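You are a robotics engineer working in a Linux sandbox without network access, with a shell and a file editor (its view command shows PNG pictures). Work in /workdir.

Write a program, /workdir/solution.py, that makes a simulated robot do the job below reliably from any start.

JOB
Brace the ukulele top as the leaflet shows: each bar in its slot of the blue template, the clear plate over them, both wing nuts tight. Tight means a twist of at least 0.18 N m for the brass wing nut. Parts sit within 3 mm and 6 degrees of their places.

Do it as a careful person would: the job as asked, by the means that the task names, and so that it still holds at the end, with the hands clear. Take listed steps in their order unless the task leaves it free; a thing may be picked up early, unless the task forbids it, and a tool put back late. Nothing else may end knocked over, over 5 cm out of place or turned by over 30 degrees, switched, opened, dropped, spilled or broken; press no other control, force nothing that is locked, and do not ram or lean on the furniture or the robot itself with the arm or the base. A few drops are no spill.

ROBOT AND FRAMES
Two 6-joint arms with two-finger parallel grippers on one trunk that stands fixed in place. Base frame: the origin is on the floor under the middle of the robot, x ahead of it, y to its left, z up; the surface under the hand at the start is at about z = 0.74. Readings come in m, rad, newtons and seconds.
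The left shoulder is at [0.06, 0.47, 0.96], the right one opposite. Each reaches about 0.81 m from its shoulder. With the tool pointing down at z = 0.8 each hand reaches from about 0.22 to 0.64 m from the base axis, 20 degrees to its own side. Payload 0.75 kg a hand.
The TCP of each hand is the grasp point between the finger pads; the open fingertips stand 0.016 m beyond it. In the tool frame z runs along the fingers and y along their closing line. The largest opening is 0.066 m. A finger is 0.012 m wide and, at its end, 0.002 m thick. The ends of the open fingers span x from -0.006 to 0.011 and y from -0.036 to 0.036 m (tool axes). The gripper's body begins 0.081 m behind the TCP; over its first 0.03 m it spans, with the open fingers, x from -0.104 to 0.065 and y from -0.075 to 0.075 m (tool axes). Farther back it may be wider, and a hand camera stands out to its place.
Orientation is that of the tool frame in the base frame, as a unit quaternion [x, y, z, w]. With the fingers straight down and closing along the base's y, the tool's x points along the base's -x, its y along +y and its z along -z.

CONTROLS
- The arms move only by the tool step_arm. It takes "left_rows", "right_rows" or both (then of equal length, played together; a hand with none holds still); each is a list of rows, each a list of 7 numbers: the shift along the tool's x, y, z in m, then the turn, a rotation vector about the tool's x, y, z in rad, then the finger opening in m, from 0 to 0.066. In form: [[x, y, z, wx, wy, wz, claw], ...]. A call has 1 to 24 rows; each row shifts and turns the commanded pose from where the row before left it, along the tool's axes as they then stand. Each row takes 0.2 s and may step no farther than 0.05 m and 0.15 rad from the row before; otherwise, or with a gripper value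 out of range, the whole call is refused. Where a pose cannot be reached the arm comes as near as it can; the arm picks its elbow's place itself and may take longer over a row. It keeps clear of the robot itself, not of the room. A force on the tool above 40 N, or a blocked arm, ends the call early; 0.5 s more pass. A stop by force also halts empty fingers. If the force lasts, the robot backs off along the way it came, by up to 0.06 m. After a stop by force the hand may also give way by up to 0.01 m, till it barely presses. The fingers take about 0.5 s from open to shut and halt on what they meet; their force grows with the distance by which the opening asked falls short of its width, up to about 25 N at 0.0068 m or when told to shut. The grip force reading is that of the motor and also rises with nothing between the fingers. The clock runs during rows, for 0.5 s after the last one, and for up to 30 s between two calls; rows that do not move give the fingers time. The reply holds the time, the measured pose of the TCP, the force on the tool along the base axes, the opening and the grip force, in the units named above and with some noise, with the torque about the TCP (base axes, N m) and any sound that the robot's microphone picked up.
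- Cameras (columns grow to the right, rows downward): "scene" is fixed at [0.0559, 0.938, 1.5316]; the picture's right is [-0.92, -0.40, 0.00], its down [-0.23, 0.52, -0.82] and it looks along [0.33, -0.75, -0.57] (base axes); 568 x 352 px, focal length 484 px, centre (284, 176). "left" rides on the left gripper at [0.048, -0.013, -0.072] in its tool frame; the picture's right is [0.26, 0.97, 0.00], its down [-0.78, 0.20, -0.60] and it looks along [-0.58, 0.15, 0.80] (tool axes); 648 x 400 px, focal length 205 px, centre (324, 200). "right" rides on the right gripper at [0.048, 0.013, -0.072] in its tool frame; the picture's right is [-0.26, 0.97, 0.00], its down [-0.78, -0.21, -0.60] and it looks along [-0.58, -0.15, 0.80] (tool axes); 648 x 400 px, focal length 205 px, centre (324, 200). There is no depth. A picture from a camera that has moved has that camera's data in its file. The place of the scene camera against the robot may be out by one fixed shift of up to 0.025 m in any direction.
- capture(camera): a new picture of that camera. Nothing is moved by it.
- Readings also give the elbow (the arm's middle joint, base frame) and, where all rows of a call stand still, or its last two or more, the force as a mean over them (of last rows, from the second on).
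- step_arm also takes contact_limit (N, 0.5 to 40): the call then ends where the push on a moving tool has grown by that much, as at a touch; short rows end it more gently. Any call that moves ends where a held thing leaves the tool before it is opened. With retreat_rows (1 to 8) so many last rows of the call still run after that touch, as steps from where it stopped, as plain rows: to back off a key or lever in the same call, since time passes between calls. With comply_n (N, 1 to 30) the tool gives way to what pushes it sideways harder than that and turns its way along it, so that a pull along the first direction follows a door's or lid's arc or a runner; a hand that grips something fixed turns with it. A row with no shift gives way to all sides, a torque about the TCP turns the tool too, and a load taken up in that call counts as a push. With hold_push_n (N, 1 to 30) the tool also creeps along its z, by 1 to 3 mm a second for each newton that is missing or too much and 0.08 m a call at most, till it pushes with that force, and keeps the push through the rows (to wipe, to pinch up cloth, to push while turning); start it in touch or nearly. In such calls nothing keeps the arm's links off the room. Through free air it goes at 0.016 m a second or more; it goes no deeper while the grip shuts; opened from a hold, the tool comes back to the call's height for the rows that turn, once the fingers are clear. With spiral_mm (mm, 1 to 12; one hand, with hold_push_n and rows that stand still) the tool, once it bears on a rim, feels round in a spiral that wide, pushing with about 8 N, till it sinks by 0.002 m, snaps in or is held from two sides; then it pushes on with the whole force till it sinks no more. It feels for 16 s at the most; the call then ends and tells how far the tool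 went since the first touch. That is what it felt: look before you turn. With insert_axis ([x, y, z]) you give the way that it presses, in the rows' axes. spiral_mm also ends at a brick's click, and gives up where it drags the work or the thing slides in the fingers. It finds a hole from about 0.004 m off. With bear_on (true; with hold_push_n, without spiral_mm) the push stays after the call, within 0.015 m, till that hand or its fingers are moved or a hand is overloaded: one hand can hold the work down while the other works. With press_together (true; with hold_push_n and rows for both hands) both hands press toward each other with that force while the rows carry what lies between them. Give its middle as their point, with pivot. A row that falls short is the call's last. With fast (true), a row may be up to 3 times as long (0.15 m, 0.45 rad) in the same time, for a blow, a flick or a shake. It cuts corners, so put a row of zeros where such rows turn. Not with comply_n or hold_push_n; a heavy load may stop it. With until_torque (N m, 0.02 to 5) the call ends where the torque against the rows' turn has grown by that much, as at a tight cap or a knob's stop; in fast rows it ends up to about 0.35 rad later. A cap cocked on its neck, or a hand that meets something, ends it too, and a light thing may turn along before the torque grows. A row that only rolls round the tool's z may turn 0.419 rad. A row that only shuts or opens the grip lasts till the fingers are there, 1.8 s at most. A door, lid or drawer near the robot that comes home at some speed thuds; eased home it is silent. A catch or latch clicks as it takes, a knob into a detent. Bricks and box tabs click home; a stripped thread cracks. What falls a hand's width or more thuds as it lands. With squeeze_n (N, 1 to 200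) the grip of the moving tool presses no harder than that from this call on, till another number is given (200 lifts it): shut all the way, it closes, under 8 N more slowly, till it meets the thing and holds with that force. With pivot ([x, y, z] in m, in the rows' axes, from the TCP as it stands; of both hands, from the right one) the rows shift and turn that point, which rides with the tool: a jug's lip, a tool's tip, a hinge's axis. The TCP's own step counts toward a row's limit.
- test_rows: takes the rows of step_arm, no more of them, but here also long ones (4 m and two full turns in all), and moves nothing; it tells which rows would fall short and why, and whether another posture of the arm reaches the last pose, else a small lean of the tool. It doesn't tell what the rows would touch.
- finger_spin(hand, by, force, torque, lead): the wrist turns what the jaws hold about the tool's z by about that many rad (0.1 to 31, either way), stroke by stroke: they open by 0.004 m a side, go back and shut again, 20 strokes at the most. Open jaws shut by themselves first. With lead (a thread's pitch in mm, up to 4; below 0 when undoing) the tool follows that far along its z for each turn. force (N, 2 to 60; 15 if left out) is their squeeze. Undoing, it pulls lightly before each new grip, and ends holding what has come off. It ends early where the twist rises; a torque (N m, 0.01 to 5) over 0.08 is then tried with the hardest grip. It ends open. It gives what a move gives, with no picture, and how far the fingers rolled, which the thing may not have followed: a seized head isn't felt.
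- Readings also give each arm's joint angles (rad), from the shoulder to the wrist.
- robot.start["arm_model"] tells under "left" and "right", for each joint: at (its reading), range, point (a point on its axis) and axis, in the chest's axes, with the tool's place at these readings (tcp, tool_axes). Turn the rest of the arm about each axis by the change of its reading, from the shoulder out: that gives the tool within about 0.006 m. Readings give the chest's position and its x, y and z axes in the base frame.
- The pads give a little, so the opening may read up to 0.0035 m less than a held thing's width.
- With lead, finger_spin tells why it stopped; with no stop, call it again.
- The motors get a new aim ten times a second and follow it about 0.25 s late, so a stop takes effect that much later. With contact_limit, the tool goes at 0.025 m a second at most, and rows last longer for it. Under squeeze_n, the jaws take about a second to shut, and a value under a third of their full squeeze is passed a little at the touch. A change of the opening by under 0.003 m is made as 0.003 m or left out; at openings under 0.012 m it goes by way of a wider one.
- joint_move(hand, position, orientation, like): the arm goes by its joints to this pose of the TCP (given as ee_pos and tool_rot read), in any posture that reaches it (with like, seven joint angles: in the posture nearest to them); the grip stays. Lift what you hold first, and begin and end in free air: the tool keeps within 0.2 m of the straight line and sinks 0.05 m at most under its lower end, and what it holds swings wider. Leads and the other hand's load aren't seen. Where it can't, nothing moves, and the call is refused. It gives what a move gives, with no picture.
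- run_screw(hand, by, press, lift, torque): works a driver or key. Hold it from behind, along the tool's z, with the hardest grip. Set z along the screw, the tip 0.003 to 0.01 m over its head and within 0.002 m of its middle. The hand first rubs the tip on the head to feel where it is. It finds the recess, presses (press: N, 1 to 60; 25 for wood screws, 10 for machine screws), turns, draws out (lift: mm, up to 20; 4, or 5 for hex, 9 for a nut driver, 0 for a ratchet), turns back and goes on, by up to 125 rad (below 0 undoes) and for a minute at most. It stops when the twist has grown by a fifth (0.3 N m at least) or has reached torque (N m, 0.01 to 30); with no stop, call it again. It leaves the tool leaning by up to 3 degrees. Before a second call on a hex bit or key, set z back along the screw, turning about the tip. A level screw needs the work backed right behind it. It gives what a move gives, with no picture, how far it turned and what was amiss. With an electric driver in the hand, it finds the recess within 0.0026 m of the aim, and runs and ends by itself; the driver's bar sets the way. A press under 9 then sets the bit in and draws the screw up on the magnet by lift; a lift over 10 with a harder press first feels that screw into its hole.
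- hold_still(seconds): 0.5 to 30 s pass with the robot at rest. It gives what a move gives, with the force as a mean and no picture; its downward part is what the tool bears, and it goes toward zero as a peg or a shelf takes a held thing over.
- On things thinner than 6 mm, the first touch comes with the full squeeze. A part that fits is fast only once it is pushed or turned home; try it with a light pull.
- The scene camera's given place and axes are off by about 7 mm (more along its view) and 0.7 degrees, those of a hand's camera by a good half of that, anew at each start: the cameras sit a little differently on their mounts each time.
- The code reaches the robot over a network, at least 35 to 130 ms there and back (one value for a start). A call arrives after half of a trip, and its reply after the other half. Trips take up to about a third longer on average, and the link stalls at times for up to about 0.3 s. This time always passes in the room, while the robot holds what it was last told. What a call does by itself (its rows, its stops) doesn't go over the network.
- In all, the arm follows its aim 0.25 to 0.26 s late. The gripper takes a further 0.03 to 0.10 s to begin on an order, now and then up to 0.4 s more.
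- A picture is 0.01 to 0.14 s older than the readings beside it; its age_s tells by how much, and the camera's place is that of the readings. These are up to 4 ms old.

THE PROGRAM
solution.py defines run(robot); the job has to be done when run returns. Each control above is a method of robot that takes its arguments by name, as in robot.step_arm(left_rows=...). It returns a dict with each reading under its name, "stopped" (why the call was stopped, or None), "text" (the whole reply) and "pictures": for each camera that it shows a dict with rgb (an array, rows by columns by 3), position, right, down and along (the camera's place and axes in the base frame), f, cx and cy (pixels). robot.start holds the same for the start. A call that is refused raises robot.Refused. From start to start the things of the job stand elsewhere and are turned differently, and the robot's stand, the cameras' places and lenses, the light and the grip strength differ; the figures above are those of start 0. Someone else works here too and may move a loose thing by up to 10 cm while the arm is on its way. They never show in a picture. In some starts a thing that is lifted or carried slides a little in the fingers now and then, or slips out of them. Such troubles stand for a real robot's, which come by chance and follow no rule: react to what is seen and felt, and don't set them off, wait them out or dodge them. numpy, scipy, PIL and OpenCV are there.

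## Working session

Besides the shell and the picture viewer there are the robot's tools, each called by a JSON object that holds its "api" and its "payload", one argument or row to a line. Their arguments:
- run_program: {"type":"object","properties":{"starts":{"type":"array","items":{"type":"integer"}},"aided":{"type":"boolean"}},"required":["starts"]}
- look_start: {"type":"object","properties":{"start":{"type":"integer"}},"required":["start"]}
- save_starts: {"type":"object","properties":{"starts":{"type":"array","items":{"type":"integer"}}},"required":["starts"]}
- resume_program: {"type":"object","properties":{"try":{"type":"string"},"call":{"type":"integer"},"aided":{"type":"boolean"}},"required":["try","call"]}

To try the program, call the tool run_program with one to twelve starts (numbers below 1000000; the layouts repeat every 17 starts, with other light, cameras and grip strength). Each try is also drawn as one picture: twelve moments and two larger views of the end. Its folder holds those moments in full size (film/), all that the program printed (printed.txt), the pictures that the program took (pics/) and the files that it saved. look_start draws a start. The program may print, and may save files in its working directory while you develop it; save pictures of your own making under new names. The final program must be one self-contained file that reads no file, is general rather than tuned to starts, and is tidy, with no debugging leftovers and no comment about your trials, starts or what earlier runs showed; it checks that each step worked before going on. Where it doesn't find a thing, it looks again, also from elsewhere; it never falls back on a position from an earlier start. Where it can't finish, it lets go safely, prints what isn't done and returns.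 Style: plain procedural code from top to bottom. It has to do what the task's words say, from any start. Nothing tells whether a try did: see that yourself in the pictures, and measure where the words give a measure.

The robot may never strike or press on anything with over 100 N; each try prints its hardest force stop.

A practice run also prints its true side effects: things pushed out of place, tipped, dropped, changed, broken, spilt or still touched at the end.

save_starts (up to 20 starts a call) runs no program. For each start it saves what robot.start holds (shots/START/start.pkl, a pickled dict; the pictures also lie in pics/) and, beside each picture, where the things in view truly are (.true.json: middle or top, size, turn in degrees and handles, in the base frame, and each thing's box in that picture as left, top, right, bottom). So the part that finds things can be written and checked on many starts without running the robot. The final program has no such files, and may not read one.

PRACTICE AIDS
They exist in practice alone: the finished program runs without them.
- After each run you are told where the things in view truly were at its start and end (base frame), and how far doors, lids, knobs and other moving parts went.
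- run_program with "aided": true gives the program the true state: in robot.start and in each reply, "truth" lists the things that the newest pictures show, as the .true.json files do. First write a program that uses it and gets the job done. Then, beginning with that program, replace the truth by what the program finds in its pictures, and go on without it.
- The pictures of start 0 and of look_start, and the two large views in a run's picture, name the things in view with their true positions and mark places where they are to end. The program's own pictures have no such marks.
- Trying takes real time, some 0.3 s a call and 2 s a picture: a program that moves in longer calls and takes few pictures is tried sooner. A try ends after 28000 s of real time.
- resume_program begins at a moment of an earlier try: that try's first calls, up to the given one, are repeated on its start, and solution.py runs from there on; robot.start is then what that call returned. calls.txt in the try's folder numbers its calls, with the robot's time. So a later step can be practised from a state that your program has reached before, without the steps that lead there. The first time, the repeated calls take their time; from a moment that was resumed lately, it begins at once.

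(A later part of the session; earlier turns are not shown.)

{"api": "run_program", "payload": {
  "starts": [1,11,18,28,2,9,0,4,5,6,8,10],
  "aided": true
}}

```text
start 1: the program ran to its end; ended at 191 s after 94 calls; force stops 0; side effects: none; picture: runs/015_start1/film.png
truly, at the start (base frame, m): long cross bar middle [0.668, 0.223, 0.753], turned -90.0 degrees; short cross bar middle [0.623, 0.223, 0.753], turned -90.0 degrees; long brace middle [0.578, 0.223, 0.753], turned -90.0 degrees; long brace middle [0.533, 0.223, 0.753], turned -90.0 degrees; long brace middle [0.467, 0.199, 0.753], turned 180.0 degrees; short brace middle [0.435, 0.258, 0.753], turned 9.0 degrees; short brace middle [0.361, 0.283, 0.753], turned -136.0 degrees; clear clamping plate middle [0.638, -0.015, 0.76], turned -90.0 degrees; brass wing nut middle [0.587, -0.278, 0.746], turned -24.0 degrees; brass wing nut middle [0.389, -0.248, 0.755], turned 15.0 degrees; bracing jig middle [0.463, -0.015, 0.777], turned -90.0 degrees; fret wax bottle middle [0.433, 0.325, 0.766], turned -90.0 degrees; green job board middle [0.523, 0.015, 0.743], turned -90.0 degrees; fretboard oil bottle middle [0.508, 0.325, 0.78], turned -90.0 degrees; string cleaner bottle middle [0.578, 0.325, 0.782], turned -90.0 degrees; guitar polish bottle middle [0.653, 0.325, 0.79], turned -90.0 degrees
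truly, at the end (base frame, m): long cross bar middle [0.668, 0.223, 0.753], turned -90.0 degrees; short cross bar middle [0.623, 0.223, 0.753], turned -90.0 degrees; long brace middle [0.578, 0.223, 0.753], turned -90.0 degrees; long brace middle [0.533, 0.223, 0.753], turned -90.0 degrees; long brace middle [0.467, 0.199, 0.753], turned 180.0 degrees; short brace middle [0.435, 0.258, 0.753], turned 9.0 degrees; short brace middle [0.361, 0.283, 0.753], turned -136.0 degrees; clear clamping plate middle [0.468, -0.017, 0.803], turned -91.0 degrees; brass wing nut middle [0.389, -0.248, 0.755], turned 15.0 degrees; bracing jig middle [0.463, -0.015, 0.777], turned -90.0 degrees; green job board middle [0.523, 0.015, 0.743], turned -90.0 degrees; fretboard oil bottle middle [0.508, 0.325, 0.78], turned -90.0 degrees; fret wax bottle middle [0.433, 0.325, 0.766], turned -90.0 degrees; bracing leaflet middle [0.803, 0.015, 0.873], turned -90.0 degrees; string cleaner bottle middle [0.578, 0.325, 0.782], turned -90.0 degrees; guitar polish bottle middle [0.653, 0.325, 0.79], turned -90.0 degrees
plate (np.int64(10), 36, 12, 1) (5,-2,63 y-91 T7)

start 11: the program ran to its end; ended at 175 s after 83 calls; force stops 0; side effects: none; picture: runs/015_start11/film.png
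truly, at the start (base frame, m): long cross bar middle [0.665, 0.292, 0.744], turned -179.0 degrees; short cross bar middle [0.623, 0.223, 0.753], turned -90.0 degrees; long brace middle [0.578, 0.223, 0.753], turned -90.0 degrees; long brace middle [0.533, 0.223, 0.753], turned -90.0 degrees; long brace middle [0.495, 0.246, 0.753], turned 96.0 degrees; short brace middle [0.436, 0.214, 0.753], turned -139.0 degrees; short brace middle [0.357, 0.283, 0.753], turned -160.0 degrees; clear clamping plate middle [0.638, -0.015, 0.76], turned -90.0 degrees; brass wing nut middle [0.494, -0.232, 0.755], turned -160.0 degrees; brass wing nut middle [0.594, -0.243, 0.755], turned -155.0 degrees; bracing jig middle [0.463, -0.015, 0.777], turned -90.0 degrees; green job board middle [0.523, 0.015, 0.743], turned -90.0 degrees; fret wax bottle middle [0.433, 0.325, 0.766], turned -90.0 degrees; fretboard oil bottle middle [0.508, 0.325, 0.78], turned -90.0 degrees; string cleaner bottle middle [0.578, 0.325, 0.782], turned -90.0 degrees; guitar polish bottle middle [0.653, 0.325, 0.79], turned -90.0 degrees
truly, at the end (base frame, m): long cross bar middle [0.665, 0.292, 0.744], turned -179.0 degrees; short cross bar middle [0.623, 0.223, 0.753], turned -90.0 degrees; long brace middle [0.578, 0.223, 0.753], turned -90.0 degrees; long brace middle [0.533, 0.223, 0.753], turned -90.0 degrees; long brace middle [0.495, 0.246, 0.753], turned 96.0 degrees; short brace middle [0.436, 0.214, 0.753], turned -139.0 degrees; short brace middle [0.357, 0.283, 0.753], turned -160.0 degrees; clear clamping plate middle [0.651, -0.014, 0.76], turned -86.0 degrees; brass wing nut middle [0.494, -0.232, 0.755], turned -160.0 degrees; bracing jig middle [0.463, -0.015, 0.777], turned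 -90.0 degrees; green job board middle [0.523, 0.015, 0.743], turned -90.0 degrees; fretboard oil bottle middle [0.508, 0.325, 0.78], turned -90.0 degrees; fret wax bottle middle [0.433, 0.325, 0.766], turned -90.0 degrees; bracing leaflet middle [0.803, 0.015, 0.873], turned -90.0 degrees; string cleaner bottle middle [0.578, 0.325, 0.782], turned -90.0 degrees; wooden care kit middle [0.498, -0.4, 0.755], turned -90.0 degrees
plate (np.int64(40), 30, 28, 1) (188,1,20 y-86 T0)

start 18: the program ran to its end; ended at 170 s after 81 calls; force stops 0; side effects: none; picture: runs/015_start18/film.png
truly, at the start (base frame, m): long cross bar middle [0.668, 0.223, 0.753], turned -90.0 degrees; short cross bar middle [0.623, 0.223, 0.753], turned -90.0 degrees; long brace middle [0.578, 0.223, 0.753], turned -90.0 degrees; long brace middle [0.533, 0.223, 0.753], turned -90.0 degrees; long brace middle [0.467, 0.199, 0.753], turned 180.0 degrees; short brace middle [0.435, 0.258, 0.753], turned 9.0 degrees; short brace middle [0.361, 0.283, 0.753], turned -136.0 degrees; clear clamping plate middle [0.638, -0.015, 0.76], turned -90.0 degrees; brass wing nut middle [0.587, -0.278, 0.746], turned -24.0 degrees; brass wing nut middle [0.389, -0.248, 0.755], turned 15.0 degrees; fret wax bottle middle [0.433, 0.325, 0.766], turned -90.0 degrees; fretboard oil bottle middle [0.508, 0.325, 0.78], turned -90.0 degrees; bracing jig middle [0.463, -0.015, 0.777], turned -90.0 degrees; string cleaner bottle middle [0.578, 0.325, 0.782], turned -90.0 degrees; green job board middle [0.523, 0.015, 0.743], turned -90.0 degrees; guitar polish bottle middle [0.653, 0.325, 0.79], turned -90.0 degrees
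truly, at the end (base frame, m): long cross bar middle [0.668, 0.223, 0.753], turned -90.0 degrees; short cross bar middle [0.623, 0.223, 0.753], turned -90.0 degrees; long brace middle [0.578, 0.223, 0.753], turned -90.0 degrees; long brace middle [0.533, 0.223, 0.753], turned -90.0 degrees; long brace middle [0.467, 0.199, 0.753], turned 180.0 degrees; short brace middle [0.435, 0.258, 0.753], turned 9.0 degrees; short brace middle [0.361, 0.283, 0.753], turned -136.0 degrees; clear clamping plate middle [0.654, -0.087, 0.76], turned -91.0 degrees; brass wing nut middle [0.389, -0.248, 0.755], turned 15.0 degrees; bracing jig middle [0.463, -0.015, 0.777], turned -90.0 degrees; green job board middle [0.523, 0.015, 0.743], turned -90.0 degrees; fretboard oil bottle middle [0.508, 0.325, 0.78], turned -90.0 degrees; fret wax bottle middle [0.433, 0.325, 0.766], turned -90.0 degrees; bracing leaflet middle [0.803, 0.015, 0.873], turned -90.0 degrees; string cleaner bottle middle [0.578, 0.325, 0.782], turned -90.0 degrees; guitar polish bottle middle [0.653, 0.325, 0.79], turned -90.0 degrees
plate (np.int64(30), 30, 28, 1) (191,-72,20 y-91 T0)

start 28: the program ran to its end; ended at 163 s after 82 calls; force stops 0; side effects: none; picture: runs/015_start28/film.png
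truly, at the start (base frame, m): long cross bar middle [0.665, 0.292, 0.744], turned -179.0 degrees; short cross bar middle [0.623, 0.223, 0.753], turned -90.0 degrees; long brace middle [0.578, 0.223, 0.753], turned -90.0 degrees; long brace middle [0.533, 0.223, 0.753], turned -90.0 degrees; long brace middle [0.495, 0.246, 0.753], turned 96.0 degrees; short brace middle [0.436, 0.214, 0.753], turned -139.0 degrees; short brace middle [0.357, 0.283, 0.753], turned -160.0 degrees; clear clamping plate middle [0.638, -0.015, 0.76], turned -90.0 degrees; brass wing nut middle [0.494, -0.232, 0.755], turned -160.0 degrees; brass wing nut middle [0.594, -0.243, 0.755], turned -155.0 degrees; fretboard oil bottle middle [0.508, 0.325, 0.78], turned -90.0 degrees; fret wax bottle middle [0.433, 0.325, 0.766], turned -90.0 degrees; string cleaner bottle middle [0.578, 0.325, 0.782], turned -90.0 degrees; bracing jig middle [0.463, -0.015, 0.777], turned -90.0 degrees; black foam pad middle [0.574, 0.571, 0.851]; guitar polish bottle middle [0.653, 0.325, 0.79], turned -90.0 degrees
truly, at the end (base frame, m): long cross bar middle [0.665, 0.292, 0.744], turned -179.0 degrees; short cross bar middle [0.623, 0.223, 0.753], turned -90.0 degrees; long brace middle [0.578, 0.223, 0.753], turned -90.0 degrees; long brace middle [0.533, 0.223, 0.753], turned -90.0 degrees; long brace middle [0.495, 0.246, 0.753], turned 96.0 degrees; short brace middle [0.436, 0.214, 0.753], turned -139.0 degrees; short brace middle [0.357, 0.283, 0.753], turned -160.0 degrees; clear clamping plate middle [0.654, -0.013, 0.76], turned -86.0 degrees; brass wing nut middle [0.494, -0.232, 0.755], turned -160.0 degrees; bracing jig middle [0.463, -0.015, 0.777], turned -90.0 degrees; green job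 board middle [0.523, 0.015, 0.743], turned -90.0 degrees; fretboard oil bottle middle [0.508, 0.325, 0.78], turned -90.0 degrees; fret wax bottle middle [0.433, 0.325, 0.766], turned -90.0 degrees; bracing leaflet middle [0.803, 0.015, 0.873], turned -90.0 degrees; string cleaner bottle middle [0.578, 0.325, 0.782], turned -90.0 degrees; wooden care kit middle [0.498, -0.4, 0.755], turned -90.0 degrees
plate (np.int64(40), 30, 28, 1) (191,2,20 y-86 T0)

start 2: the program ran to its end; ended at 491 s after 121 calls; force stops 0; side effects: none; picture: runs/015_start2/film.png
truly, at the start (base frame, m): long cross bar middle [0.454, 0.329, 0.753], turned -89.0 degrees; short cross bar middle [0.63, 0.304, 0.753], turned 83.0 degrees; long brace middle [0.555, 0.361, 0.753], turned -179.0 degrees; long brace middle [0.569, 0.397, 0.743], turned -4.0 degrees; long brace middle [0.488, 0.323, 0.753], turned -90.0 degrees; short brace middle [0.365, 0.376, 0.753], turned -54.0 degrees; short brace middle [0.403, 0.342, 0.753], turned 85.0 degrees; clear clamping plate middle [0.638, 0.085, 0.76], turned -90.0 degrees; brass wing nut middle [0.64, -0.134, 0.755], turned 95.0 degrees; brass wing nut middle [0.412, -0.13, 0.755], turned -48.0 degrees; fret wax bottle middle [0.433, 0.425, 0.766], turned -90.0 degrees; bracing jig middle [0.463, 0.085, 0.777], turned -90.0 degrees; fretboard oil bottle middle [0.508, 0.425, 0.78], turned -90.0 degrees; green job board middle [0.523, 0.115, 0.743], turned -90.0 degrees; string cleaner bottle middle [0.578, 0.425, 0.782], turned -90.0 degrees; guitar polish bottle middle [0.653, 0.425, 0.79], turned -90.0 degrees
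truly, at the end (base frame, m): long cross bar middle [0.454, 0.329, 0.753], turned -89.0 degrees; short cross bar middle [0.63, 0.304, 0.753], turned 83.0 degrees; long brace middle [0.555, 0.361, 0.753], turned -179.0 degrees; long brace middle [0.569, 0.397, 0.743], turned -4.0 degrees; long brace middle [0.488, 0.323, 0.753], turned -90.0 degrees; short brace middle [0.365, 0.376, 0.753], turned -54.0 degrees; short brace middle [0.403, 0.342, 0.753], turned 85.0 degrees; clear clamping plate middle [0.464, 0.084, 0.787], turned -90.0 degrees; brass wing nut middle [0.64, -0.134, 0.755], turned 95.0 degrees; brass wing nut middle [0.463, -0.062, 0.804], turned 112.0 degrees; bracing jig middle [0.464, 0.084, 0.777], turned -90.0 degrees; green job board middle [0.523, 0.115, 0.743], turned -90.0 degrees; wooden care kit middle [0.498, -0.3, 0.755], turned -90.0 degrees; purple polishing cloth middle [0.745, -0.272, 0.761], its own corners [[0.678, -0.296, 0.741], [0.765, -0.367, 0.742], [0.813, -0.28, 0.764], [0.677, -0.21, 0.741]], 18% lying open; bracing leaflet middle [0.803, 0.115, 0.873], turned -90.0 degrees; fret wax bottle middle [0.433, 0.425, 0.766], turned -90.0 degrees
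plate (np.int64(-10), 30, 16, -1) (1,-1,47 y-90 T0)

start 9: the program ran to its end; ended at 278 s after 160 calls; force stops 0; side effects: none; picture: runs/015_start9/film.png
truly, at the start (base frame, m): long cross bar middle [0.668, 0.323, 0.753], turned -90.0 degrees; short cross bar middle [0.623, 0.323, 0.753], turned -90.0 degrees; long brace middle [0.578, 0.323, 0.753], turned -90.0 degrees; long brace middle [0.533, 0.323, 0.753], turned -90.0 degrees; long brace middle [0.471, 0.339, 0.753], turned 89.0 degrees; short brace middle [0.342, 0.367, 0.75], turned 52.0 degrees; short brace middle [0.339, 0.283, 0.746], turned -92.0 degrees; clear clamping plate middle [0.638, 0.085, 0.76], turned -90.0 degrees; brass wing nut middle [0.639, -0.174, 0.746], turned 180.0 degrees; brass wing nut middle [0.431, -0.144, 0.755], turned 136.0 degrees; fretboard oil bottle middle [0.508, 0.425, 0.78], turned -90.0 degrees; fret wax bottle middle [0.433, 0.425, 0.766], turned -90.0 degrees; string cleaner bottle middle [0.578, 0.425, 0.782], turned -90.0 degrees; bracing jig middle [0.463, 0.085, 0.777], turned -90.0 degrees; guitar polish bottle middle [0.653, 0.425, 0.79], turned -90.0 degrees; green job board middle [0.523, 0.115, 0.743], turned -90.0 degrees
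truly, at the end (base frame, m): short brace middle [0.342, 0.367, 0.75], turned 52.0 degrees; short brace middle [0.339, 0.283, 0.746], turned -92.0 degrees; clear clamping plate middle [0.464, 0.085, 0.787], turned -90.0 degrees; brass wing nut middle [0.639, -0.174, 0.746], turned 180.0 degrees; brass wing nut middle [0.465, -0.062, 0.805], turned -117.0 degrees; bracing jig middle [0.464, 0.084, 0.777], turned -89.0 degrees; wooden care kit middle [0.498, -0.3, 0.755], turned -90.0 degrees; green job board middle [0.523, 0.115, 0.743], turned -90.0 degrees; purple polishing cloth middle [0.745, -0.272, 0.761], its own corners [[0.678, -0.296, 0.741], [0.765, -0.367, 0.742], [0.813, -0.28, 0.764], [0.677, -0.21, 0.741]], 18% lying open; bracing leaflet middle [0.803, 0.115, 0.873], turned -90.0 degrees
plate (np.int64(0), 30, 16, -1) (0,0,47 y-90 T0)

start 0: the program ran to its end; ended at 169 s after 81 calls; force stops 0; side effects: none; picture: runs/015_start0/film.png
truly, at the start (base frame, m): long cross bar middle [0.618, 0.173, 0.753], turned -90.0 degrees; short cross bar middle [0.573, 0.173, 0.753], turned -90.0 degrees; long brace middle [0.52, 0.203, 0.753], turned 81.0 degrees; long brace middle [0.483, 0.173, 0.753], turned -90.0 degrees; long brace middle [0.438, 0.173, 0.753], turned -90.0 degrees; short brace middle [0.393, 0.173, 0.753], turned -90.0 degrees; short brace middle [0.316, 0.182, 0.753], turned 59.0 degrees; clear clamping plate middle [0.588, -0.065, 0.76], turned -90.0 degrees; brass wing nut middle [0.341, -0.271, 0.755], turned -61.0 degrees; brass wing nut middle [0.612, -0.258, 0.755], turned 76.0 degrees; bracing jig middle [0.413, -0.065, 0.777], turned -90.0 degrees; green job board middle [0.473, -0.035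, 0.743], turned -90.0 degrees; fret wax bottle middle [0.383, 0.275, 0.766], turned -90.0 degrees; fretboard oil bottle middle [0.458, 0.275, 0.78], turned -90.0 degrees; string cleaner bottle middle [0.528, 0.275, 0.782], turned -90.0 degrees; guitar polish bottle middle [0.603, 0.275, 0.79], turned -90.0 degrees
truly, at the end (base frame, m): long cross bar middle [0.618, 0.173, 0.753], turned -90.0 degrees; short cross bar middle [0.573, 0.173, 0.753], turned -90.0 degrees; long brace middle [0.52, 0.203, 0.753], turned 81.0 degrees; long brace middle [0.483, 0.173, 0.753], turned -90.0 degrees; long brace middle [0.438, 0.173, 0.753], turned -90.0 degrees; short brace middle [0.393, 0.173, 0.753], turned -90.0 degrees; short brace middle [0.316, 0.182, 0.753], turned 59.0 degrees; clear clamping plate middle [0.42, -0.067, 0.803], turned -92.0 degrees; brass wing nut middle [0.612, -0.258, 0.755], turned 76.0 degrees; bracing jig middle [0.413, -0.065, 0.777], turned -90.0 degrees; green job board middle [0.473, -0.035, 0.743], turned -90.0 degrees; fretboard oil bottle middle [0.458, 0.275, 0.78], turned -90.0 degrees; fret wax bottle middle [0.383, 0.275, 0.766], turned -90.0 degrees; bracing leaflet middle [0.753, -0.035, 0.873], turned -90.0 degrees; string cleaner bottle middle [0.528, 0.275, 0.782], turned -90.0 degrees; guitar polish bottle middle [0.603, 0.275, 0.79], turned -90.0 degrees
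plate (np.int64(0), 36, 4, 1) (7,-2,63 y-92 T7)

start 4: the program ran to its end; ended at 499 s after 125 calls; force stops 0; side effects: none; picture: runs/015_start4/film.png
truly, at the start (base frame, m): long cross bar middle [0.618, 0.123, 0.753], turned -90.0 degrees; short cross bar middle [0.664, 0.175, 0.744], turned 76.0 degrees; long brace middle [0.522, 0.15, 0.753], turned 101.0 degrees; long brace middle [0.483, 0.123, 0.753], turned -90.0 degrees; long brace middle [0.31, 0.179, 0.753], turned 110.0 degrees; short brace middle [0.393, 0.123, 0.753], turned -90.0 degrees; short brace middle [0.352, 0.113, 0.753], turned -100.0 degrees; clear clamping plate middle [0.588, -0.115, 0.76], turned -90.0 degrees; brass wing nut middle [0.362, -0.309, 0.755], turned 21.0 degrees; brass wing nut middle [0.478, -0.339, 0.755], turned 27.0 degrees; bracing jig middle [0.413, -0.115, 0.777], turned -90.0 degrees; fret wax bottle middle [0.383, 0.225, 0.766], turned -90.0 degrees; fretboard oil bottle middle [0.458, 0.225, 0.78], turned -90.0 degrees; green job board middle [0.473, -0.085, 0.743], turned -90.0 degrees; string cleaner bottle middle [0.528, 0.225, 0.782], turned -90.0 degrees; guitar polish bottle middle [0.603, 0.225, 0.79], turned -90.0 degrees
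truly, at the end (base frame, m): long cross bar middle [0.618, 0.123, 0.753], turned -90.0 degrees; short cross bar middle [0.664, 0.175, 0.744], turned 76.0 degrees; long brace middle [0.522, 0.15, 0.753], turned 101.0 degrees; long brace middle [0.483, 0.123, 0.753], turned -90.0 degrees; long brace middle [0.31, 0.179, 0.753], turned 110.0 degrees; clear clamping plate middle [0.412, -0.115, 0.787], turned -91.0 degrees; brass wing nut middle [0.362, -0.309, 0.755], turned 21.0 degrees; brass wing nut middle [0.409, -0.262, 0.803], turned -103.0 degrees; bracing jig middle [0.411, -0.116, 0.777], turned -91.0 degrees; green job board middle [0.473, -0.085, 0.743], turned -90.0 degrees; wooden care kit middle [0.448, -0.5, 0.755], turned -90.0 degrees; purple polishing cloth middle [0.695, -0.472, 0.761], its own corners [[0.628, -0.496, 0.741], [0.714, -0.567, 0.742], [0.763, -0.48, 0.764], [0.627, -0.41, 0.741]], 18% lying open; bracing leaflet middle [0.753, -0.085, 0.873], turned -90.0 degrees; fret wax bottle middle [0.383, 0.225, 0.766], turned -90.0 degrees; fretboard oil bottle middle [0.458, 0.225, 0.78], turned -90.0 degrees; string cleaner bottle middle [0.528, 0.225, 0.782], turned -90.0 degrees
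plate (np.int64(0), 24, 4, 1) (1,1,47 y-90 T0)

start 5: the program ran to its end; ended at 179 s after 86 calls; force stops 0; side effects: none; picture: runs/015_start5/film.png
truly, at the start (base frame, m): long cross bar middle [0.618, 0.223, 0.753], turned -90.0 degrees; short cross bar middle [0.436, 0.214, 0.753], turned 86.0 degrees; long brace middle [0.547, 0.219, 0.753], turned 28.0 degrees; long brace middle [0.483, 0.223, 0.753], turned -90.0 degrees; long brace middle [0.392, 0.241, 0.753], turned 109.0 degrees; short brace middle [0.308, 0.294, 0.751], turned 75.0 degrees; short brace middle [0.288, -0.021, 0.746], turned -83.0 degrees; clear clamping plate middle [0.588, -0.015, 0.76], turned -90.0 degrees; brass wing nut middle [0.343, -0.213, 0.755], turned -33.0 degrees; brass wing nut middle [0.47, -0.277, 0.746], turned -179.0 degrees; bracing jig middle [0.413, -0.015, 0.777], turned -90.0 degrees; fret wax bottle middle [0.383, 0.325, 0.766], turned -90.0 degrees; green job board middle [0.473, 0.015, 0.743], turned -90.0 degrees; fretboard oil bottle middle [0.458, 0.325, 0.78], turned -90.0 degrees; string cleaner bottle middle [0.528, 0.325, 0.782], turned -90.0 degrees; guitar polish bottle middle [0.603, 0.325, 0.79], turned -90.0 degrees
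truly, at the end (base frame, m): long cross bar middle [0.618, 0.223, 0.753], turned -90.0 degrees; short cross bar middle [0.436, 0.214, 0.753], turned 86.0 degrees; long brace middle [0.547, 0.219, 0.753], turned 28.0 degrees; long brace middle [0.483, 0.223, 0.753], turned -90.0 degrees; long brace middle [0.392, 0.241, 0.753], turned 109.0 degrees; short brace middle [0.308, 0.294, 0.751], turned 75.0 degrees; short brace middle [0.288, -0.021, 0.746], turned -83.0 degrees; clear clamping plate middle [0.417, -0.018, 0.803], turned -92.0 degrees; brass wing nut middle [0.47, -0.277, 0.746], turned -179.0 degrees; bracing jig middle [0.413, -0.015, 0.777], turned -90.0 degrees; green job board middle [0.473, 0.015, 0.743], turned -90.0 degrees; bracing leaflet middle [0.753, 0.015, 0.873], turned -90.0 degrees; fretboard oil bottle middle [0.458, 0.325, 0.78], turned -90.0 degrees; fret wax bottle middle [0.383, 0.325, 0.766], turned -90.0 degrees; string cleaner bottle middle [0.528, 0.325, 0.782], turned -90.0 degrees; guitar polish bottle middle [0.603, 0.325, 0.79], turned -90.0 degrees
plate (np.int64(10), 42, 12, 1) (4,-3,63 y-92 T7)

start 6: the program ran to its end; ended at 271 s after 150 calls; force stops 0; side effects: none; picture: runs/015_start6/film.png
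truly, at the start (base frame, m): long cross bar middle [0.518, 0.273, 0.753], turned -90.0 degrees; short cross bar middle [0.473, 0.273, 0.753], turned -90.0 degrees; long brace middle [0.456, 0.34, 0.747], turned 180.0 degrees; long brace middle [0.383, 0.273, 0.753], turned -90.0 degrees; long brace middle [0.295, 0.317, 0.753], turned 173.0 degrees; short brace middle [0.442, 0.233, 0.753], turned -86.0 degrees; clear clamping plate middle [0.488, 0.035, 0.76], turned -90.0 degrees; brass wing nut middle [0.299, -0.226, 0.746], turned -176.0 degrees; brass wing nut middle [0.246, -0.188, 0.755], turned 54.0 degrees; bracing jig middle [0.313, 0.035, 0.777], turned -90.0 degrees; green job board middle [0.373, 0.065, 0.743], turned -90.0 degrees; string cleaner bottle middle [0.428, 0.375, 0.782], turned -90.0 degrees; black foam pad middle [0.424, 0.621, 0.851]; guitar polish bottle middle [0.503, 0.375, 0.79], turned -90.0 degrees; fretboard oil bottle middle [0.358, 0.375, 0.78], turned -90.0 degrees; bracing leaflet middle [0.653, 0.065, 0.873], turned -90.0 degrees
truly, at the end (base frame, m): long cross bar middle [0.518, 0.273, 0.753], turned -90.0 degrees; short cross bar middle [0.473, 0.273, 0.753], turned -90.0 degrees; long brace middle [0.456, 0.341, 0.747], turned -180.0 degrees; long brace middle [0.383, 0.273, 0.753], turned -90.0 degrees; short brace middle [0.221, 0.249, 0.753], turned -108.0 degrees; short brace middle [0.442, 0.233, 0.753], turned -86.0 degrees; clear clamping plate middle [0.337, 0.055, 0.787], turned -81.0 degrees; brass wing nut middle [0.299, -0.226, 0.746], turned -176.0 degrees; brass wing nut middle [0.362, -0.088, 0.805], turned -179.0 degrees; bracing jig middle [0.337, 0.056, 0.777], turned -80.0 degrees; green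 job board middle [0.373, 0.065, 0.743], turned -90.0 degrees; wooden care kit middle [0.348, -0.35, 0.755], turned -90.0 degrees; purple polishing cloth middle [0.595, -0.322, 0.761], its own corners [[0.528, -0.346, 0.741], [0.615, -0.417, 0.742], [0.663, -0.33, 0.764], [0.527, -0.26, 0.741]], 18% lying open; bracing leaflet middle [0.653, 0.065, 0.873], turned -90.0 degrees
plate (np.int64(0), 18, 0, -1) (1,-1,47 y-90 T0)

start 8: the program ran to its end; ended at 405 s after 121 calls; force stops 0; side effects: none; picture: runs/015_start8/film.png
truly, at the start (base frame, m): long cross bar middle [0.568, 0.173, 0.753], turned -90.0 degrees; short cross bar middle [0.523, 0.173, 0.753], turned -90.0 degrees; long brace middle [0.494, 0.158, 0.753], turned 87.0 degrees; long brace middle [0.442, 0.188, 0.753], turned 79.0 degrees; long brace middle [0.388, 0.173, 0.753], turned -90.0 degrees; short brace middle [0.284, 0.223, 0.753], turned -163.0 degrees; short brace middle [0.343, 0.175, 0.753], turned 162.0 degrees; clear clamping plate middle [0.538, -0.065, 0.76], turned -90.0 degrees; brass wing nut middle [0.374, -0.275, 0.755], turned -136.0 degrees; brass wing nut middle [0.272, -0.315, 0.75], turned 68.0 degrees; fretboard oil bottle middle [0.408, 0.275, 0.78], turned -90.0 degrees; fret wax bottle middle [0.333, 0.275, 0.766], turned -90.0 degrees; string cleaner bottle middle [0.478, 0.275, 0.782], turned -90.0 degrees; guitar polish bottle middle [0.553, 0.275, 0.79], turned -90.0 degrees; bracing jig middle [0.363, -0.065, 0.777], turned -90.0 degrees; green job board middle [0.423, -0.035, 0.743], turned -90.0 degrees
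truly, at the end (base frame, m): long cross bar middle [0.568, 0.173, 0.753], turned -90.0 degrees; short cross bar middle [0.523, 0.173, 0.753], turned -90.0 degrees; long brace middle [0.494, 0.158, 0.753], turned 87.0 degrees; long brace middle [0.442, 0.188, 0.753], turned 79.0 degrees; long brace middle [0.388, 0.173, 0.753], turned -90.0 degrees; short brace middle [0.284, 0.223, 0.753], turned -163.0 degrees; short brace middle [0.343, 0.175, 0.753], turned 162.0 degrees; clear clamping plate middle [0.363, -0.067, 0.787], turned -90.0 degrees; brass wing nut middle [0.363, -0.212, 0.804], turned -51.0 degrees; brass wing nut middle [0.272, -0.315, 0.75], turned 68.0 degrees; bracing jig middle [0.363, -0.066, 0.777], turned -90.0 degrees; green job board middle [0.423, -0.035, 0.743], turned -90.0 degrees; wooden care kit middle [0.398, -0.45, 0.755], turned -90.0 degrees; purple polishing cloth middle [0.645, -0.422, 0.761], its own corners [[0.578, -0.446, 0.741], [0.665, -0.517, 0.742], [0.713, -0.43, 0.764], [0.577, -0.36, 0.741]], 18% lying open; bracing leaflet middle [0.703, -0.035, 0.873], turned -90.0 degrees; fret wax bottle middle [0.333, 0.275, 0.766], turned -90.0 degrees
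plate (np.int64(0), 24, 0, 1) (0,1,47 y-90 T0)

start 10: the program ran to its end; ended at 174 s after 83 calls; force stops 0; side effects: none; picture: runs/015_start10/film.png
truly, at the start (base frame, m): long cross bar middle [0.518, 0.373, 0.753], turned -90.0 degrees; short cross bar middle [0.473, 0.373, 0.753], turned -90.0 degrees; long brace middle [0.428, 0.373, 0.753], turned -90.0 degrees; long brace middle [0.305, 0.372, 0.753], turned -103.0 degrees; long brace middle [0.338, 0.373, 0.753], turned -90.0 degrees; clear clamping plate middle [0.488, 0.135, 0.76], turned -90.0 degrees; brass wing nut middle [0.255, -0.098, 0.755], turned -114.0 degrees; brass wing nut middle [0.442, -0.094, 0.755], turned 91.0 degrees; bracing jig middle [0.313, 0.135, 0.777], turned -90.0 degrees; fretboard oil bottle middle [0.358, 0.475, 0.78], turned -90.0 degrees; string cleaner bottle middle [0.428, 0.475, 0.782], turned -90.0 degrees; green job board middle [0.373, 0.165, 0.743], turned -90.0 degrees; guitar polish bottle middle [0.503, 0.475, 0.79], turned -90.0 degrees; fret wax bottle middle [0.283, 0.475, 0.766], turned -90.0 degrees; black foam pad middle [0.424, 0.721, 0.851]; wooden care kit middle [0.348, -0.25, 0.755], turned -90.0 degrees
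truly, at the end (base frame, m): long brace middle [0.428, 0.373, 0.753], turned -90.0 degrees; long brace middle [0.305, 0.372, 0.753], turned -103.0 degrees; long brace middle [0.338, 0.373, 0.753], turned -90.0 degrees; short brace middle [0.246, 0.422, 0.753], turned -22.0 degrees; short brace middle [0.229, 0.381, 0.753], turned -177.0 degrees; clear clamping plate middle [0.336, 0.132, 0.809], turned -90.0 degrees; bracing jig middle [0.313, 0.135, 0.777], turned -90.0 degrees; green job board middle [0.373, 0.165, 0.743], turned -90.0 degrees; bracing leaflet middle [0.653, 0.165, 0.873], turned -90.0 degrees; wooden care kit middle [0.348, -0.25, 0.755], turned -90.0 degrees; fretboard oil bottle middle [0.358, 0.475, 0.78], turned -90.0 degrees; fret wax bottle middle [0.283, 0.475, 0.766], turned -90.0 degrees; string cleaner bottle middle [0.428, 0.475, 0.782], turned -90.0 degrees; guitar polish bottle middle [0.503, 0.475, 0.79], turned -90.0 degrees; purple polishing cloth middle [0.595, -0.222, 0.761], its own corners [[0.528, -0.246, 0.741], [0.615, -0.317, 0.742], [0.663, -0.23, 0.764], [0.527, -0.16, 0.741]], 18% lying open
plate (np.int64(0), 6, 0, -1) (23,-3,69 y-90 T34)
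```

```bash
cd /workdir && for s in 2 0 10 1; do echo == $s; grep -v "calib\|fit \|TEXT\|  down" runs/015_start$s/log.txt | grep -v NUT | cut -c1-220 | head -34; done
```

```text
== 2
[37 94s] variant 0 1 0
[37 94s] plan 2.175 left (np.int64(-10), 30, 16, -1)
[40 105s] plate seen 0.621 (173.8,-1.3,24.4 y-90.0 p0.0 r0.1) 0.657 (175,0,20 y-90 T0)
[45 113s] at grasp [-1.18  0.16 -1.55  1.73  0.52 -3.13]
[46 114s] gap 21.7 [-1.89  0.72 -1.21  3.95  2.34 -1.47]
[47 114s]   shut (176,0,20 y-90 T0)
[49 117s] lifted (174.9,2.1,40.5 y-89.7 p-0.8 r15.5) (175,3,36 y-90 T4) 20.8
[52 124s] over (-0.5,-0.6,106.4 y-90.1 p-0.8 r-0.4) (-2,1,102 y-91 T11) 20.8
[52 124s] MARK plate over
[54 128s] fix right [ 0.41  0.36 -0.21 -0.89  0.47  0.92]
[56 133s] fix right [-0.55  0.04 -0.04 -1.2  -2.53 -0.1 ]
[57 133s] fix left [ 1.58  0.11 -0.04  0.95  7.91 -2.51]
[57 133s] watch (-0.8,-0.7,108.1 y-90.0 p-0.6 r-0.4) -> (-1.2,0.5,106.2 y-90.7 p0.2 r-14.6) 0.61 (-2,1,104 y-91 T10) (0,0,37 y-90 T0) [0.02 0.06 0.03 0.66 2.84 0.27]
[60 139s] fix right [-0.75  0.04  0.2  -1.31 -2.79 -0.8 ]
[61 139s] fix left [ 1.25 -0.33  0.32  3.6   5.98 -1.93]
[61 139s] watch (-0.1,0.0,96.4 y-90.0 p-0.0 r-0.1) -> (-0.2,1.1,95.6 y-90.0 p0.1 r4.6) 0.695 (0,0,93 y-90 T4) (0,0,37 y-90 T0) [0.07 0.07 0.11 0.98 8.17 0.3 ]
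[63 142s] fix right [-0.42 -0.03 -0.1  -1.01 -2.16 -0.74]
[64 142s] fix left [ 1.19 -0.47  0.25  4.24  6.29 -3.21]
[64 142s] watch (0.5,-0.3,87.8 y-90.3 p0.2 r0.4) -> (0.6,-0.5,87.8 y-90.3 p0.2 r0.8) 0.742 (0,-2,85 y-90 T0) (0,0,37 y-90 T0) [0.03 0.07 0.1  1.03 3.33 0.28]
[64 142s] MARK plate aimed
[70 146s] fix right [-0.44  0.28  0.45 -1.6  -2.39  0.3 ]
[71 146s] fix left [ 1.83 -0.65  0.02  4.67 11.66 -2.57]
[71 146s] watch (1.1,-0.1,76.8 y-90.0 p0.0 r0.2) -> (1.2,-0.2,76.9 y-89.9 p-0.1 r-0.4) 0.731 (1,-1,75 y-90 T1) (0,0,37 y-90 T0) [0.03 0.07 0.1  1.13 3.27 0.28]
[71 146s] RESULT first [   1.18 -146.18   59.71    0.91  145.82   60.02]
[75 153s] RESULT free (1,-1,47 y-90 T0) (0,0,37 y-90 T0)
[75 153s] MARK plate done
[78 160s] hover 0.475 (-51.4,-215.3,16.0 y-49.4 p-0.6 r-0.4) 0.848 (-51,-215,15 y-48 T0)
[82 165s] at grasp [-0.12 -0.06 -0.15 -0.63  2.15  4.68]
[83 166s] gap 13.9 [0.08 0.14 0.29 0.14 1.36 4.69]
[84 166s]   shut (-51,-215,15 y-48 T0)
[86 168s] grip wing nut 0.77 [  0.32  -0.1   -0.1  -18.31   6.35 -18.53] [0.23 0.08 0.37 9.43 8.17 4.02]
[86 168s] in hand (0.2,-0.1,10.1 y-1.1 p-0.3 r178.9) (-51.8,-215.0,53.3 y-48.8 p-0.4 r-1.5) (-51,-215,53 y-48 T0)
[88 171s] grip wing nut 0.83 [  0.25   0.17  -0.23   0.5    0.71 -11.81] [0.23 0.07 0.37 9.61 8.17 3.5 ]
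[88 171s] jig (-0.3,0.5,-0.7 y-0.2 p-0.1 r-0.2)
== 0
[38 95s] variant 1 0 0
[38 95s] plan 0.833 right (np.int64(0), 36, 4, 1)
[41 107s] plate seen 0.564 (175.4,2.1,23.7 y-89.9 p0.0 r0.3) 0.734 (175,0,20 y-90 T0)
[46 117s] at grasp [-2.1  -1.85 -5.18 -6.41  5.49 -0.81]
[47 118s] gap 20.2 [ -2.6   -2.81  -5.59 -11.93  10.4   -1.56]
[48 118s]   shut (178,0,20 y-90 T0)
[50 120s] lifted (171.2,-2.9,36.7 y-89.8 p1.5 r3.0) (171,-5,34 y-90 T1) 19.8
[53 127s] over (-1.7,1.2,109.5 y-89.5 p0.3 r0.1) (-2,1,107 y-89 T3) 19.8
[53 127s] MARK plate over
[55 131s] fix left [ 0.27 -0.14 -0.67 -1.7   0.67 -0.79]
[58 139s] fix left [-0.13  1.71  0.88 -0.84 -1.6   2.29]
[59 139s] fix right [-0.08 -2.09  0.42  7.2  -3.58  6.93]
[59 139s] watch (-2.2,0.9,111.4 y-90.0 p0.2 r-0.0) -> (-1.7,0.4,111.9 y-89.4 p-1.0 r-2.4) 0.661 (-2,1,109 y-90 T3) (0,0,37 y-90 T0) [0.03 0.03 0.04 0.6  3.5  0.27]
[61 143s] fix left [ 0.03  2.4   0.23 -4.1   0.84  3.64]
[62 143s] fix right [ 1.84 -0.32 -0.3   2.96  4.27 12.59]
[62 143s] watch (-0.1,-0.3,97.4 y-90.3 p-0.2 r-0.2) -> (0.4,-0.0,95.0 y-89.9 p1.1 r-0.5) 0.668 (-1,0,94 y-91 T1) (0,0,37 y-90 T0) [0.03 0.08 0.23 2.07 3.59 0.44]
[69 156s] fix left [-0.05  1.95  0.48 -2.68  0.18  2.33]
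[70 156s] fix right [ 0.8  -4.21 -1.64 22.4   1.05  2.39]
[70 156s] watch (-1.3,1.5,88.3 y-89.6 p-0.1 r0.0) -> (-2.2,1.3,87.8 y-90.1 p-0.2 r-0.3) 0.649 (-2,2,88 y-90 T1) (0,0,37 y-90 T0) [0.03 0.05 0.12 1.38 2.98 0.33]
[70 156s] MARK plate aimed
[76 162s] fix left [ 0.47  2.06 -0.18 -5.53  1.75  1.7 ]
[77 162s] fix right [-0.3  -1.2  -0.38  7.64 -1.44 -3.18]
[77 162s] watch (2.5,-0.5,76.6 y-90.1 p-0.3 r0.1) -> (2.0,-0.4,77.0 y-90.6 p-0.1 r0.7) 0.716 (2,0,77 y-91 T2) (0,0,37 y-90 T0) [0.03 0.08 0.27 2.43 4.12 0.36]
[77 162s] RESULT first [   0.57 -146.34   59.77    3.8   145.64   60.15]
[81 169s] RESULT free (7,-2,63 y-92 T7) (0,0,37 y-90 T0)
[81 169s] MARK plate done
[81 169s] MARK end
[81 169s] real time 321.998 cpu 34.262
== 10
[38 100s] variant 1 0 0
[38 100s] plan 0.036 left (np.int64(0), 6, 0, -1)
[41 109s] plate seen 0.519 (174.1,1.4,24.4 y-89.9 p-0.0 r-0.3) 0.601 (175,0,20 y-90 T0)
[46 120s] at grasp [-0.35 -0.5   0.49  1.85 -1.79 -4.87]
[47 121s] gap 19.6 [-0.3  -0.62  1.29  1.25 -2.38 -3.02]
[48 121s]   shut (174,0,20 y-90 T0)
[50 123s] lifted (174.1,1.8,48.9 y-89.9 p-0.6 r-0.8) (174,1,44 y-90 T1) 19.6
[53 130s] over (-0.2,-0.9,109.5 y-90.1 p-0.5 r0.0) (0,-2,105 y-90 T0) 19.6
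[53 130s] MARK plate over
[55 135s] fix right [ 0.44  0.7  -0.25 -2.13  0.26  0.45]
[58 144s] fix right [ 1.55 -0.32  0.35  0.56  6.29  4.74]
[59 144s] fix left [-0.18 -0.38  0.38  2.81 -1.08 -2.21]
[59 144s] watch (-1.3,-0.5,110.5 y-90.2 p-0.4 r0.2) -> (-1.0,-0.3,109.6 y-90.2 p0.7 r-3.2) 0.658 (-1,-2,106 y-90 T0) (0,0,37 y-90 T0) [0.02 0.07 0.05 0.62 2.41 0.4 ]
[61 147s] fix right [ 1.58 -0.17  0.3   0.87  5.6   4.88]
[62 147s] fix left [ 0.15 -0.12  0.22  1.99  0.59 -1.2 ]
[62 147s] watch (-0.8,-0.1,94.0 y-90.3 p-0.4 r-0.1) -> (-1.3,2.0,91.0 y-90.5 p-1.4 r3.8) 0.729 (-1,-1,90 y-90 T4) (0,0,37 y-90 T0) [0.03 0.15 0.17 1.23 4.44 0.65]
[69 160s] fix right [ 1.37 -0.22  0.39  0.53  4.51  5.35]
[70 160s] fix left [-0.6  -0.55  0.04  4.74 -3.82 -1.5 ]
[70 160s] watch (-0.4,0.8,86.6 y-90.1 p-0.2 r-0.3) -> (-0.4,0.4,86.9 y-90.2 p-0.2 r-0.2) 0.729 (0,-3,86 y-90 T1) (0,0,37 y-90 T0) [0.06 0.24 0.28 1.71 6.19 0.73]
[70 160s] MARK plate aimed
[76 164s] fix right [ 1.78 -0.39  0.68  0.44  5.56  6.  ]
[77 164s] fix left [-1.5  -0.8   0.34  5.07 -6.11 -3.47]
[77 164s] watch (1.7,-0.3,81.0 y-89.7 p0.2 r0.3) -> (1.0,-0.1,80.8 y-89.7 p-0.4 r1.5) 0.641 (2,-3,80 y-89 T0) (0,0,37 y-90 T0) [0.07 0.27 0.33 2.19 7.32 0.83]
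[77 164s] RESULT first [   2.09 -145.96   62.74    0.68  146.03   64.9 ]
[80 171s] RESULT swept (2,-4,80 y-89 T2)
[83 174s] RESULT free (23,-3,69 y-90 T34) (0,0,37 y-90 T0)
[83 174s] MARK plate done
[83 174s] MARK end
[83 174s] real time 320.547 cpu 34.129
== 1
[38 97s] variant 1 0 0
[38 97s] plan 5.198 right (np.int64(20), 36, 28, 1)
[38 97s] drag plan 2.532 right (74, 30, 20, 1)
[41 111s] plate seen 0.522 (174.8,3.2,24.4 y-89.5 p-0.2 r0.0) 0.787 (175,0,20 y-90 T0)
[47 121s] at grasp [-2.23 -1.08 -4.4  -3.53  8.49 -3.16]
[48 123s] gap 21.2 [-2.56 -1.45 -3.46 -4.3   8.47 -2.69]
[49 123s]   shut (177,0,20 y-89 T0)
[54 133s] plate seen 0.503 (156.7,-59.7,22.2 y-90.1 p0.1 r0.2) 0.659 (155,-61,20 y-90 T0)
[54 133s] plan 1.586 right (np.int64(10), 36, 12, 1)
[56 136s] plate seen 0.504 (157.2,-60.0,21.1 y-90.3 p0.2 r0.6) 0.648 (155,-61,20 y-90 T0)
[61 146s] at grasp [-0.11 -1.76 -1.96 -7.    1.21  0.48]
[62 147s] gap 22.0 [-0.54 -2.24 -1.73 -7.94  2.04  0.58]
[63 147s]   shut (156,-60,20 y-90 T0)
[65 149s] lifted (152.0,-63.7,31.4 y-90.3 p1.4 r11.3) (151,-64,31 y-90 T9) 19.7
[68 156s] over (-2.9,-1.5,100.5 y-89.9 p0.9 r-0.6) (-3,0,100 y-90 T2) 19.7
[68 156s] MARK plate over
[70 159s] fix left [ 0.01  0.18 -0.79 -1.51 -2.46 -1.7 ]
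[72 165s] fix left [ 0.09  1.25  0.61 -1.37  0.21 -0.59]
[73 165s] fix right [ 1.59 -0.59  0.21  2.8   2.86  2.69]
[73 165s] watch (-3.3,-1.3,102.9 y-90.0 p0.8 r-0.5) -> (-3.8,-0.8,105.5 y-89.4 p-0.3 r-17.0) 0.593 (-3,-1,103 y-90 T2) (0,0,37 y-90 T0) [0.02 0.05 0.05 0.76 2.17 0.29]
[77 174s] fix left [ 0.45  1.23  0.3  -2.56  1.47 -1.44]
[78 174s] fix right [ 0.27 -0.31  0.26  0.8  -2.46  0.94]
[78 174s] watch (0.3,0.1,96.3 y-90.1 p0.0 r-0.0) -> (0.6,-0.2,94.6 y-90.6 p0.5 r9.9) 0.699 (1,0,94 y-90 T15) (0,0,37 y-90 T0) [0.03 0.05 0.09 1.06 3.7  0.3 ]
[82 181s] fix left [ 0.01  1.7   0.1  -4.96  0.3   0.67]
[83 181s] fix right [ 1.04 -0.38 -0.8   0.6   1.92  3.44]
[83 181s] watch (0.1,-0.5,86.9 y-90.0 p-0.2 r-0.2) -> (0.8,-0.0,86.4 y-89.8 p0.4 r2.5) 0.706 (1,0,85 y-90 T5) (0,0,37 y-90 T0) [0.03 0.05 0.1  1.43 3.13 0.29]
[83 181s] MARK plate aimed
[89 186s] fix left [-0.12  2.18  0.02 -6.9   0.46  1.08]
[90 186s] fix right [ 0.28 -1.7  -0.72  8.89  1.62 -4.92]
[90 186s] watch (1.9,-0.7,77.4 y-90.3 p-0.1 r0.1) -> (1.6,-0.6,77.9 y-90.7 p-0.2 r1.1) 0.728 (2,-1,77 y-91 T3) (0,0,37 y-90 T0) [0.03 0.05 0.11 1.35 3.17 0.31]
[90 186s] RESULT first [   0.24 -146.55   60.42    3.61  145.42   61.48]
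[94 191s] RESULT free (5,-2,63 y-91 T7) (0,0,37 y-90 T0)
[94 191s] MARK plate done
[94 191s] MARK end
```

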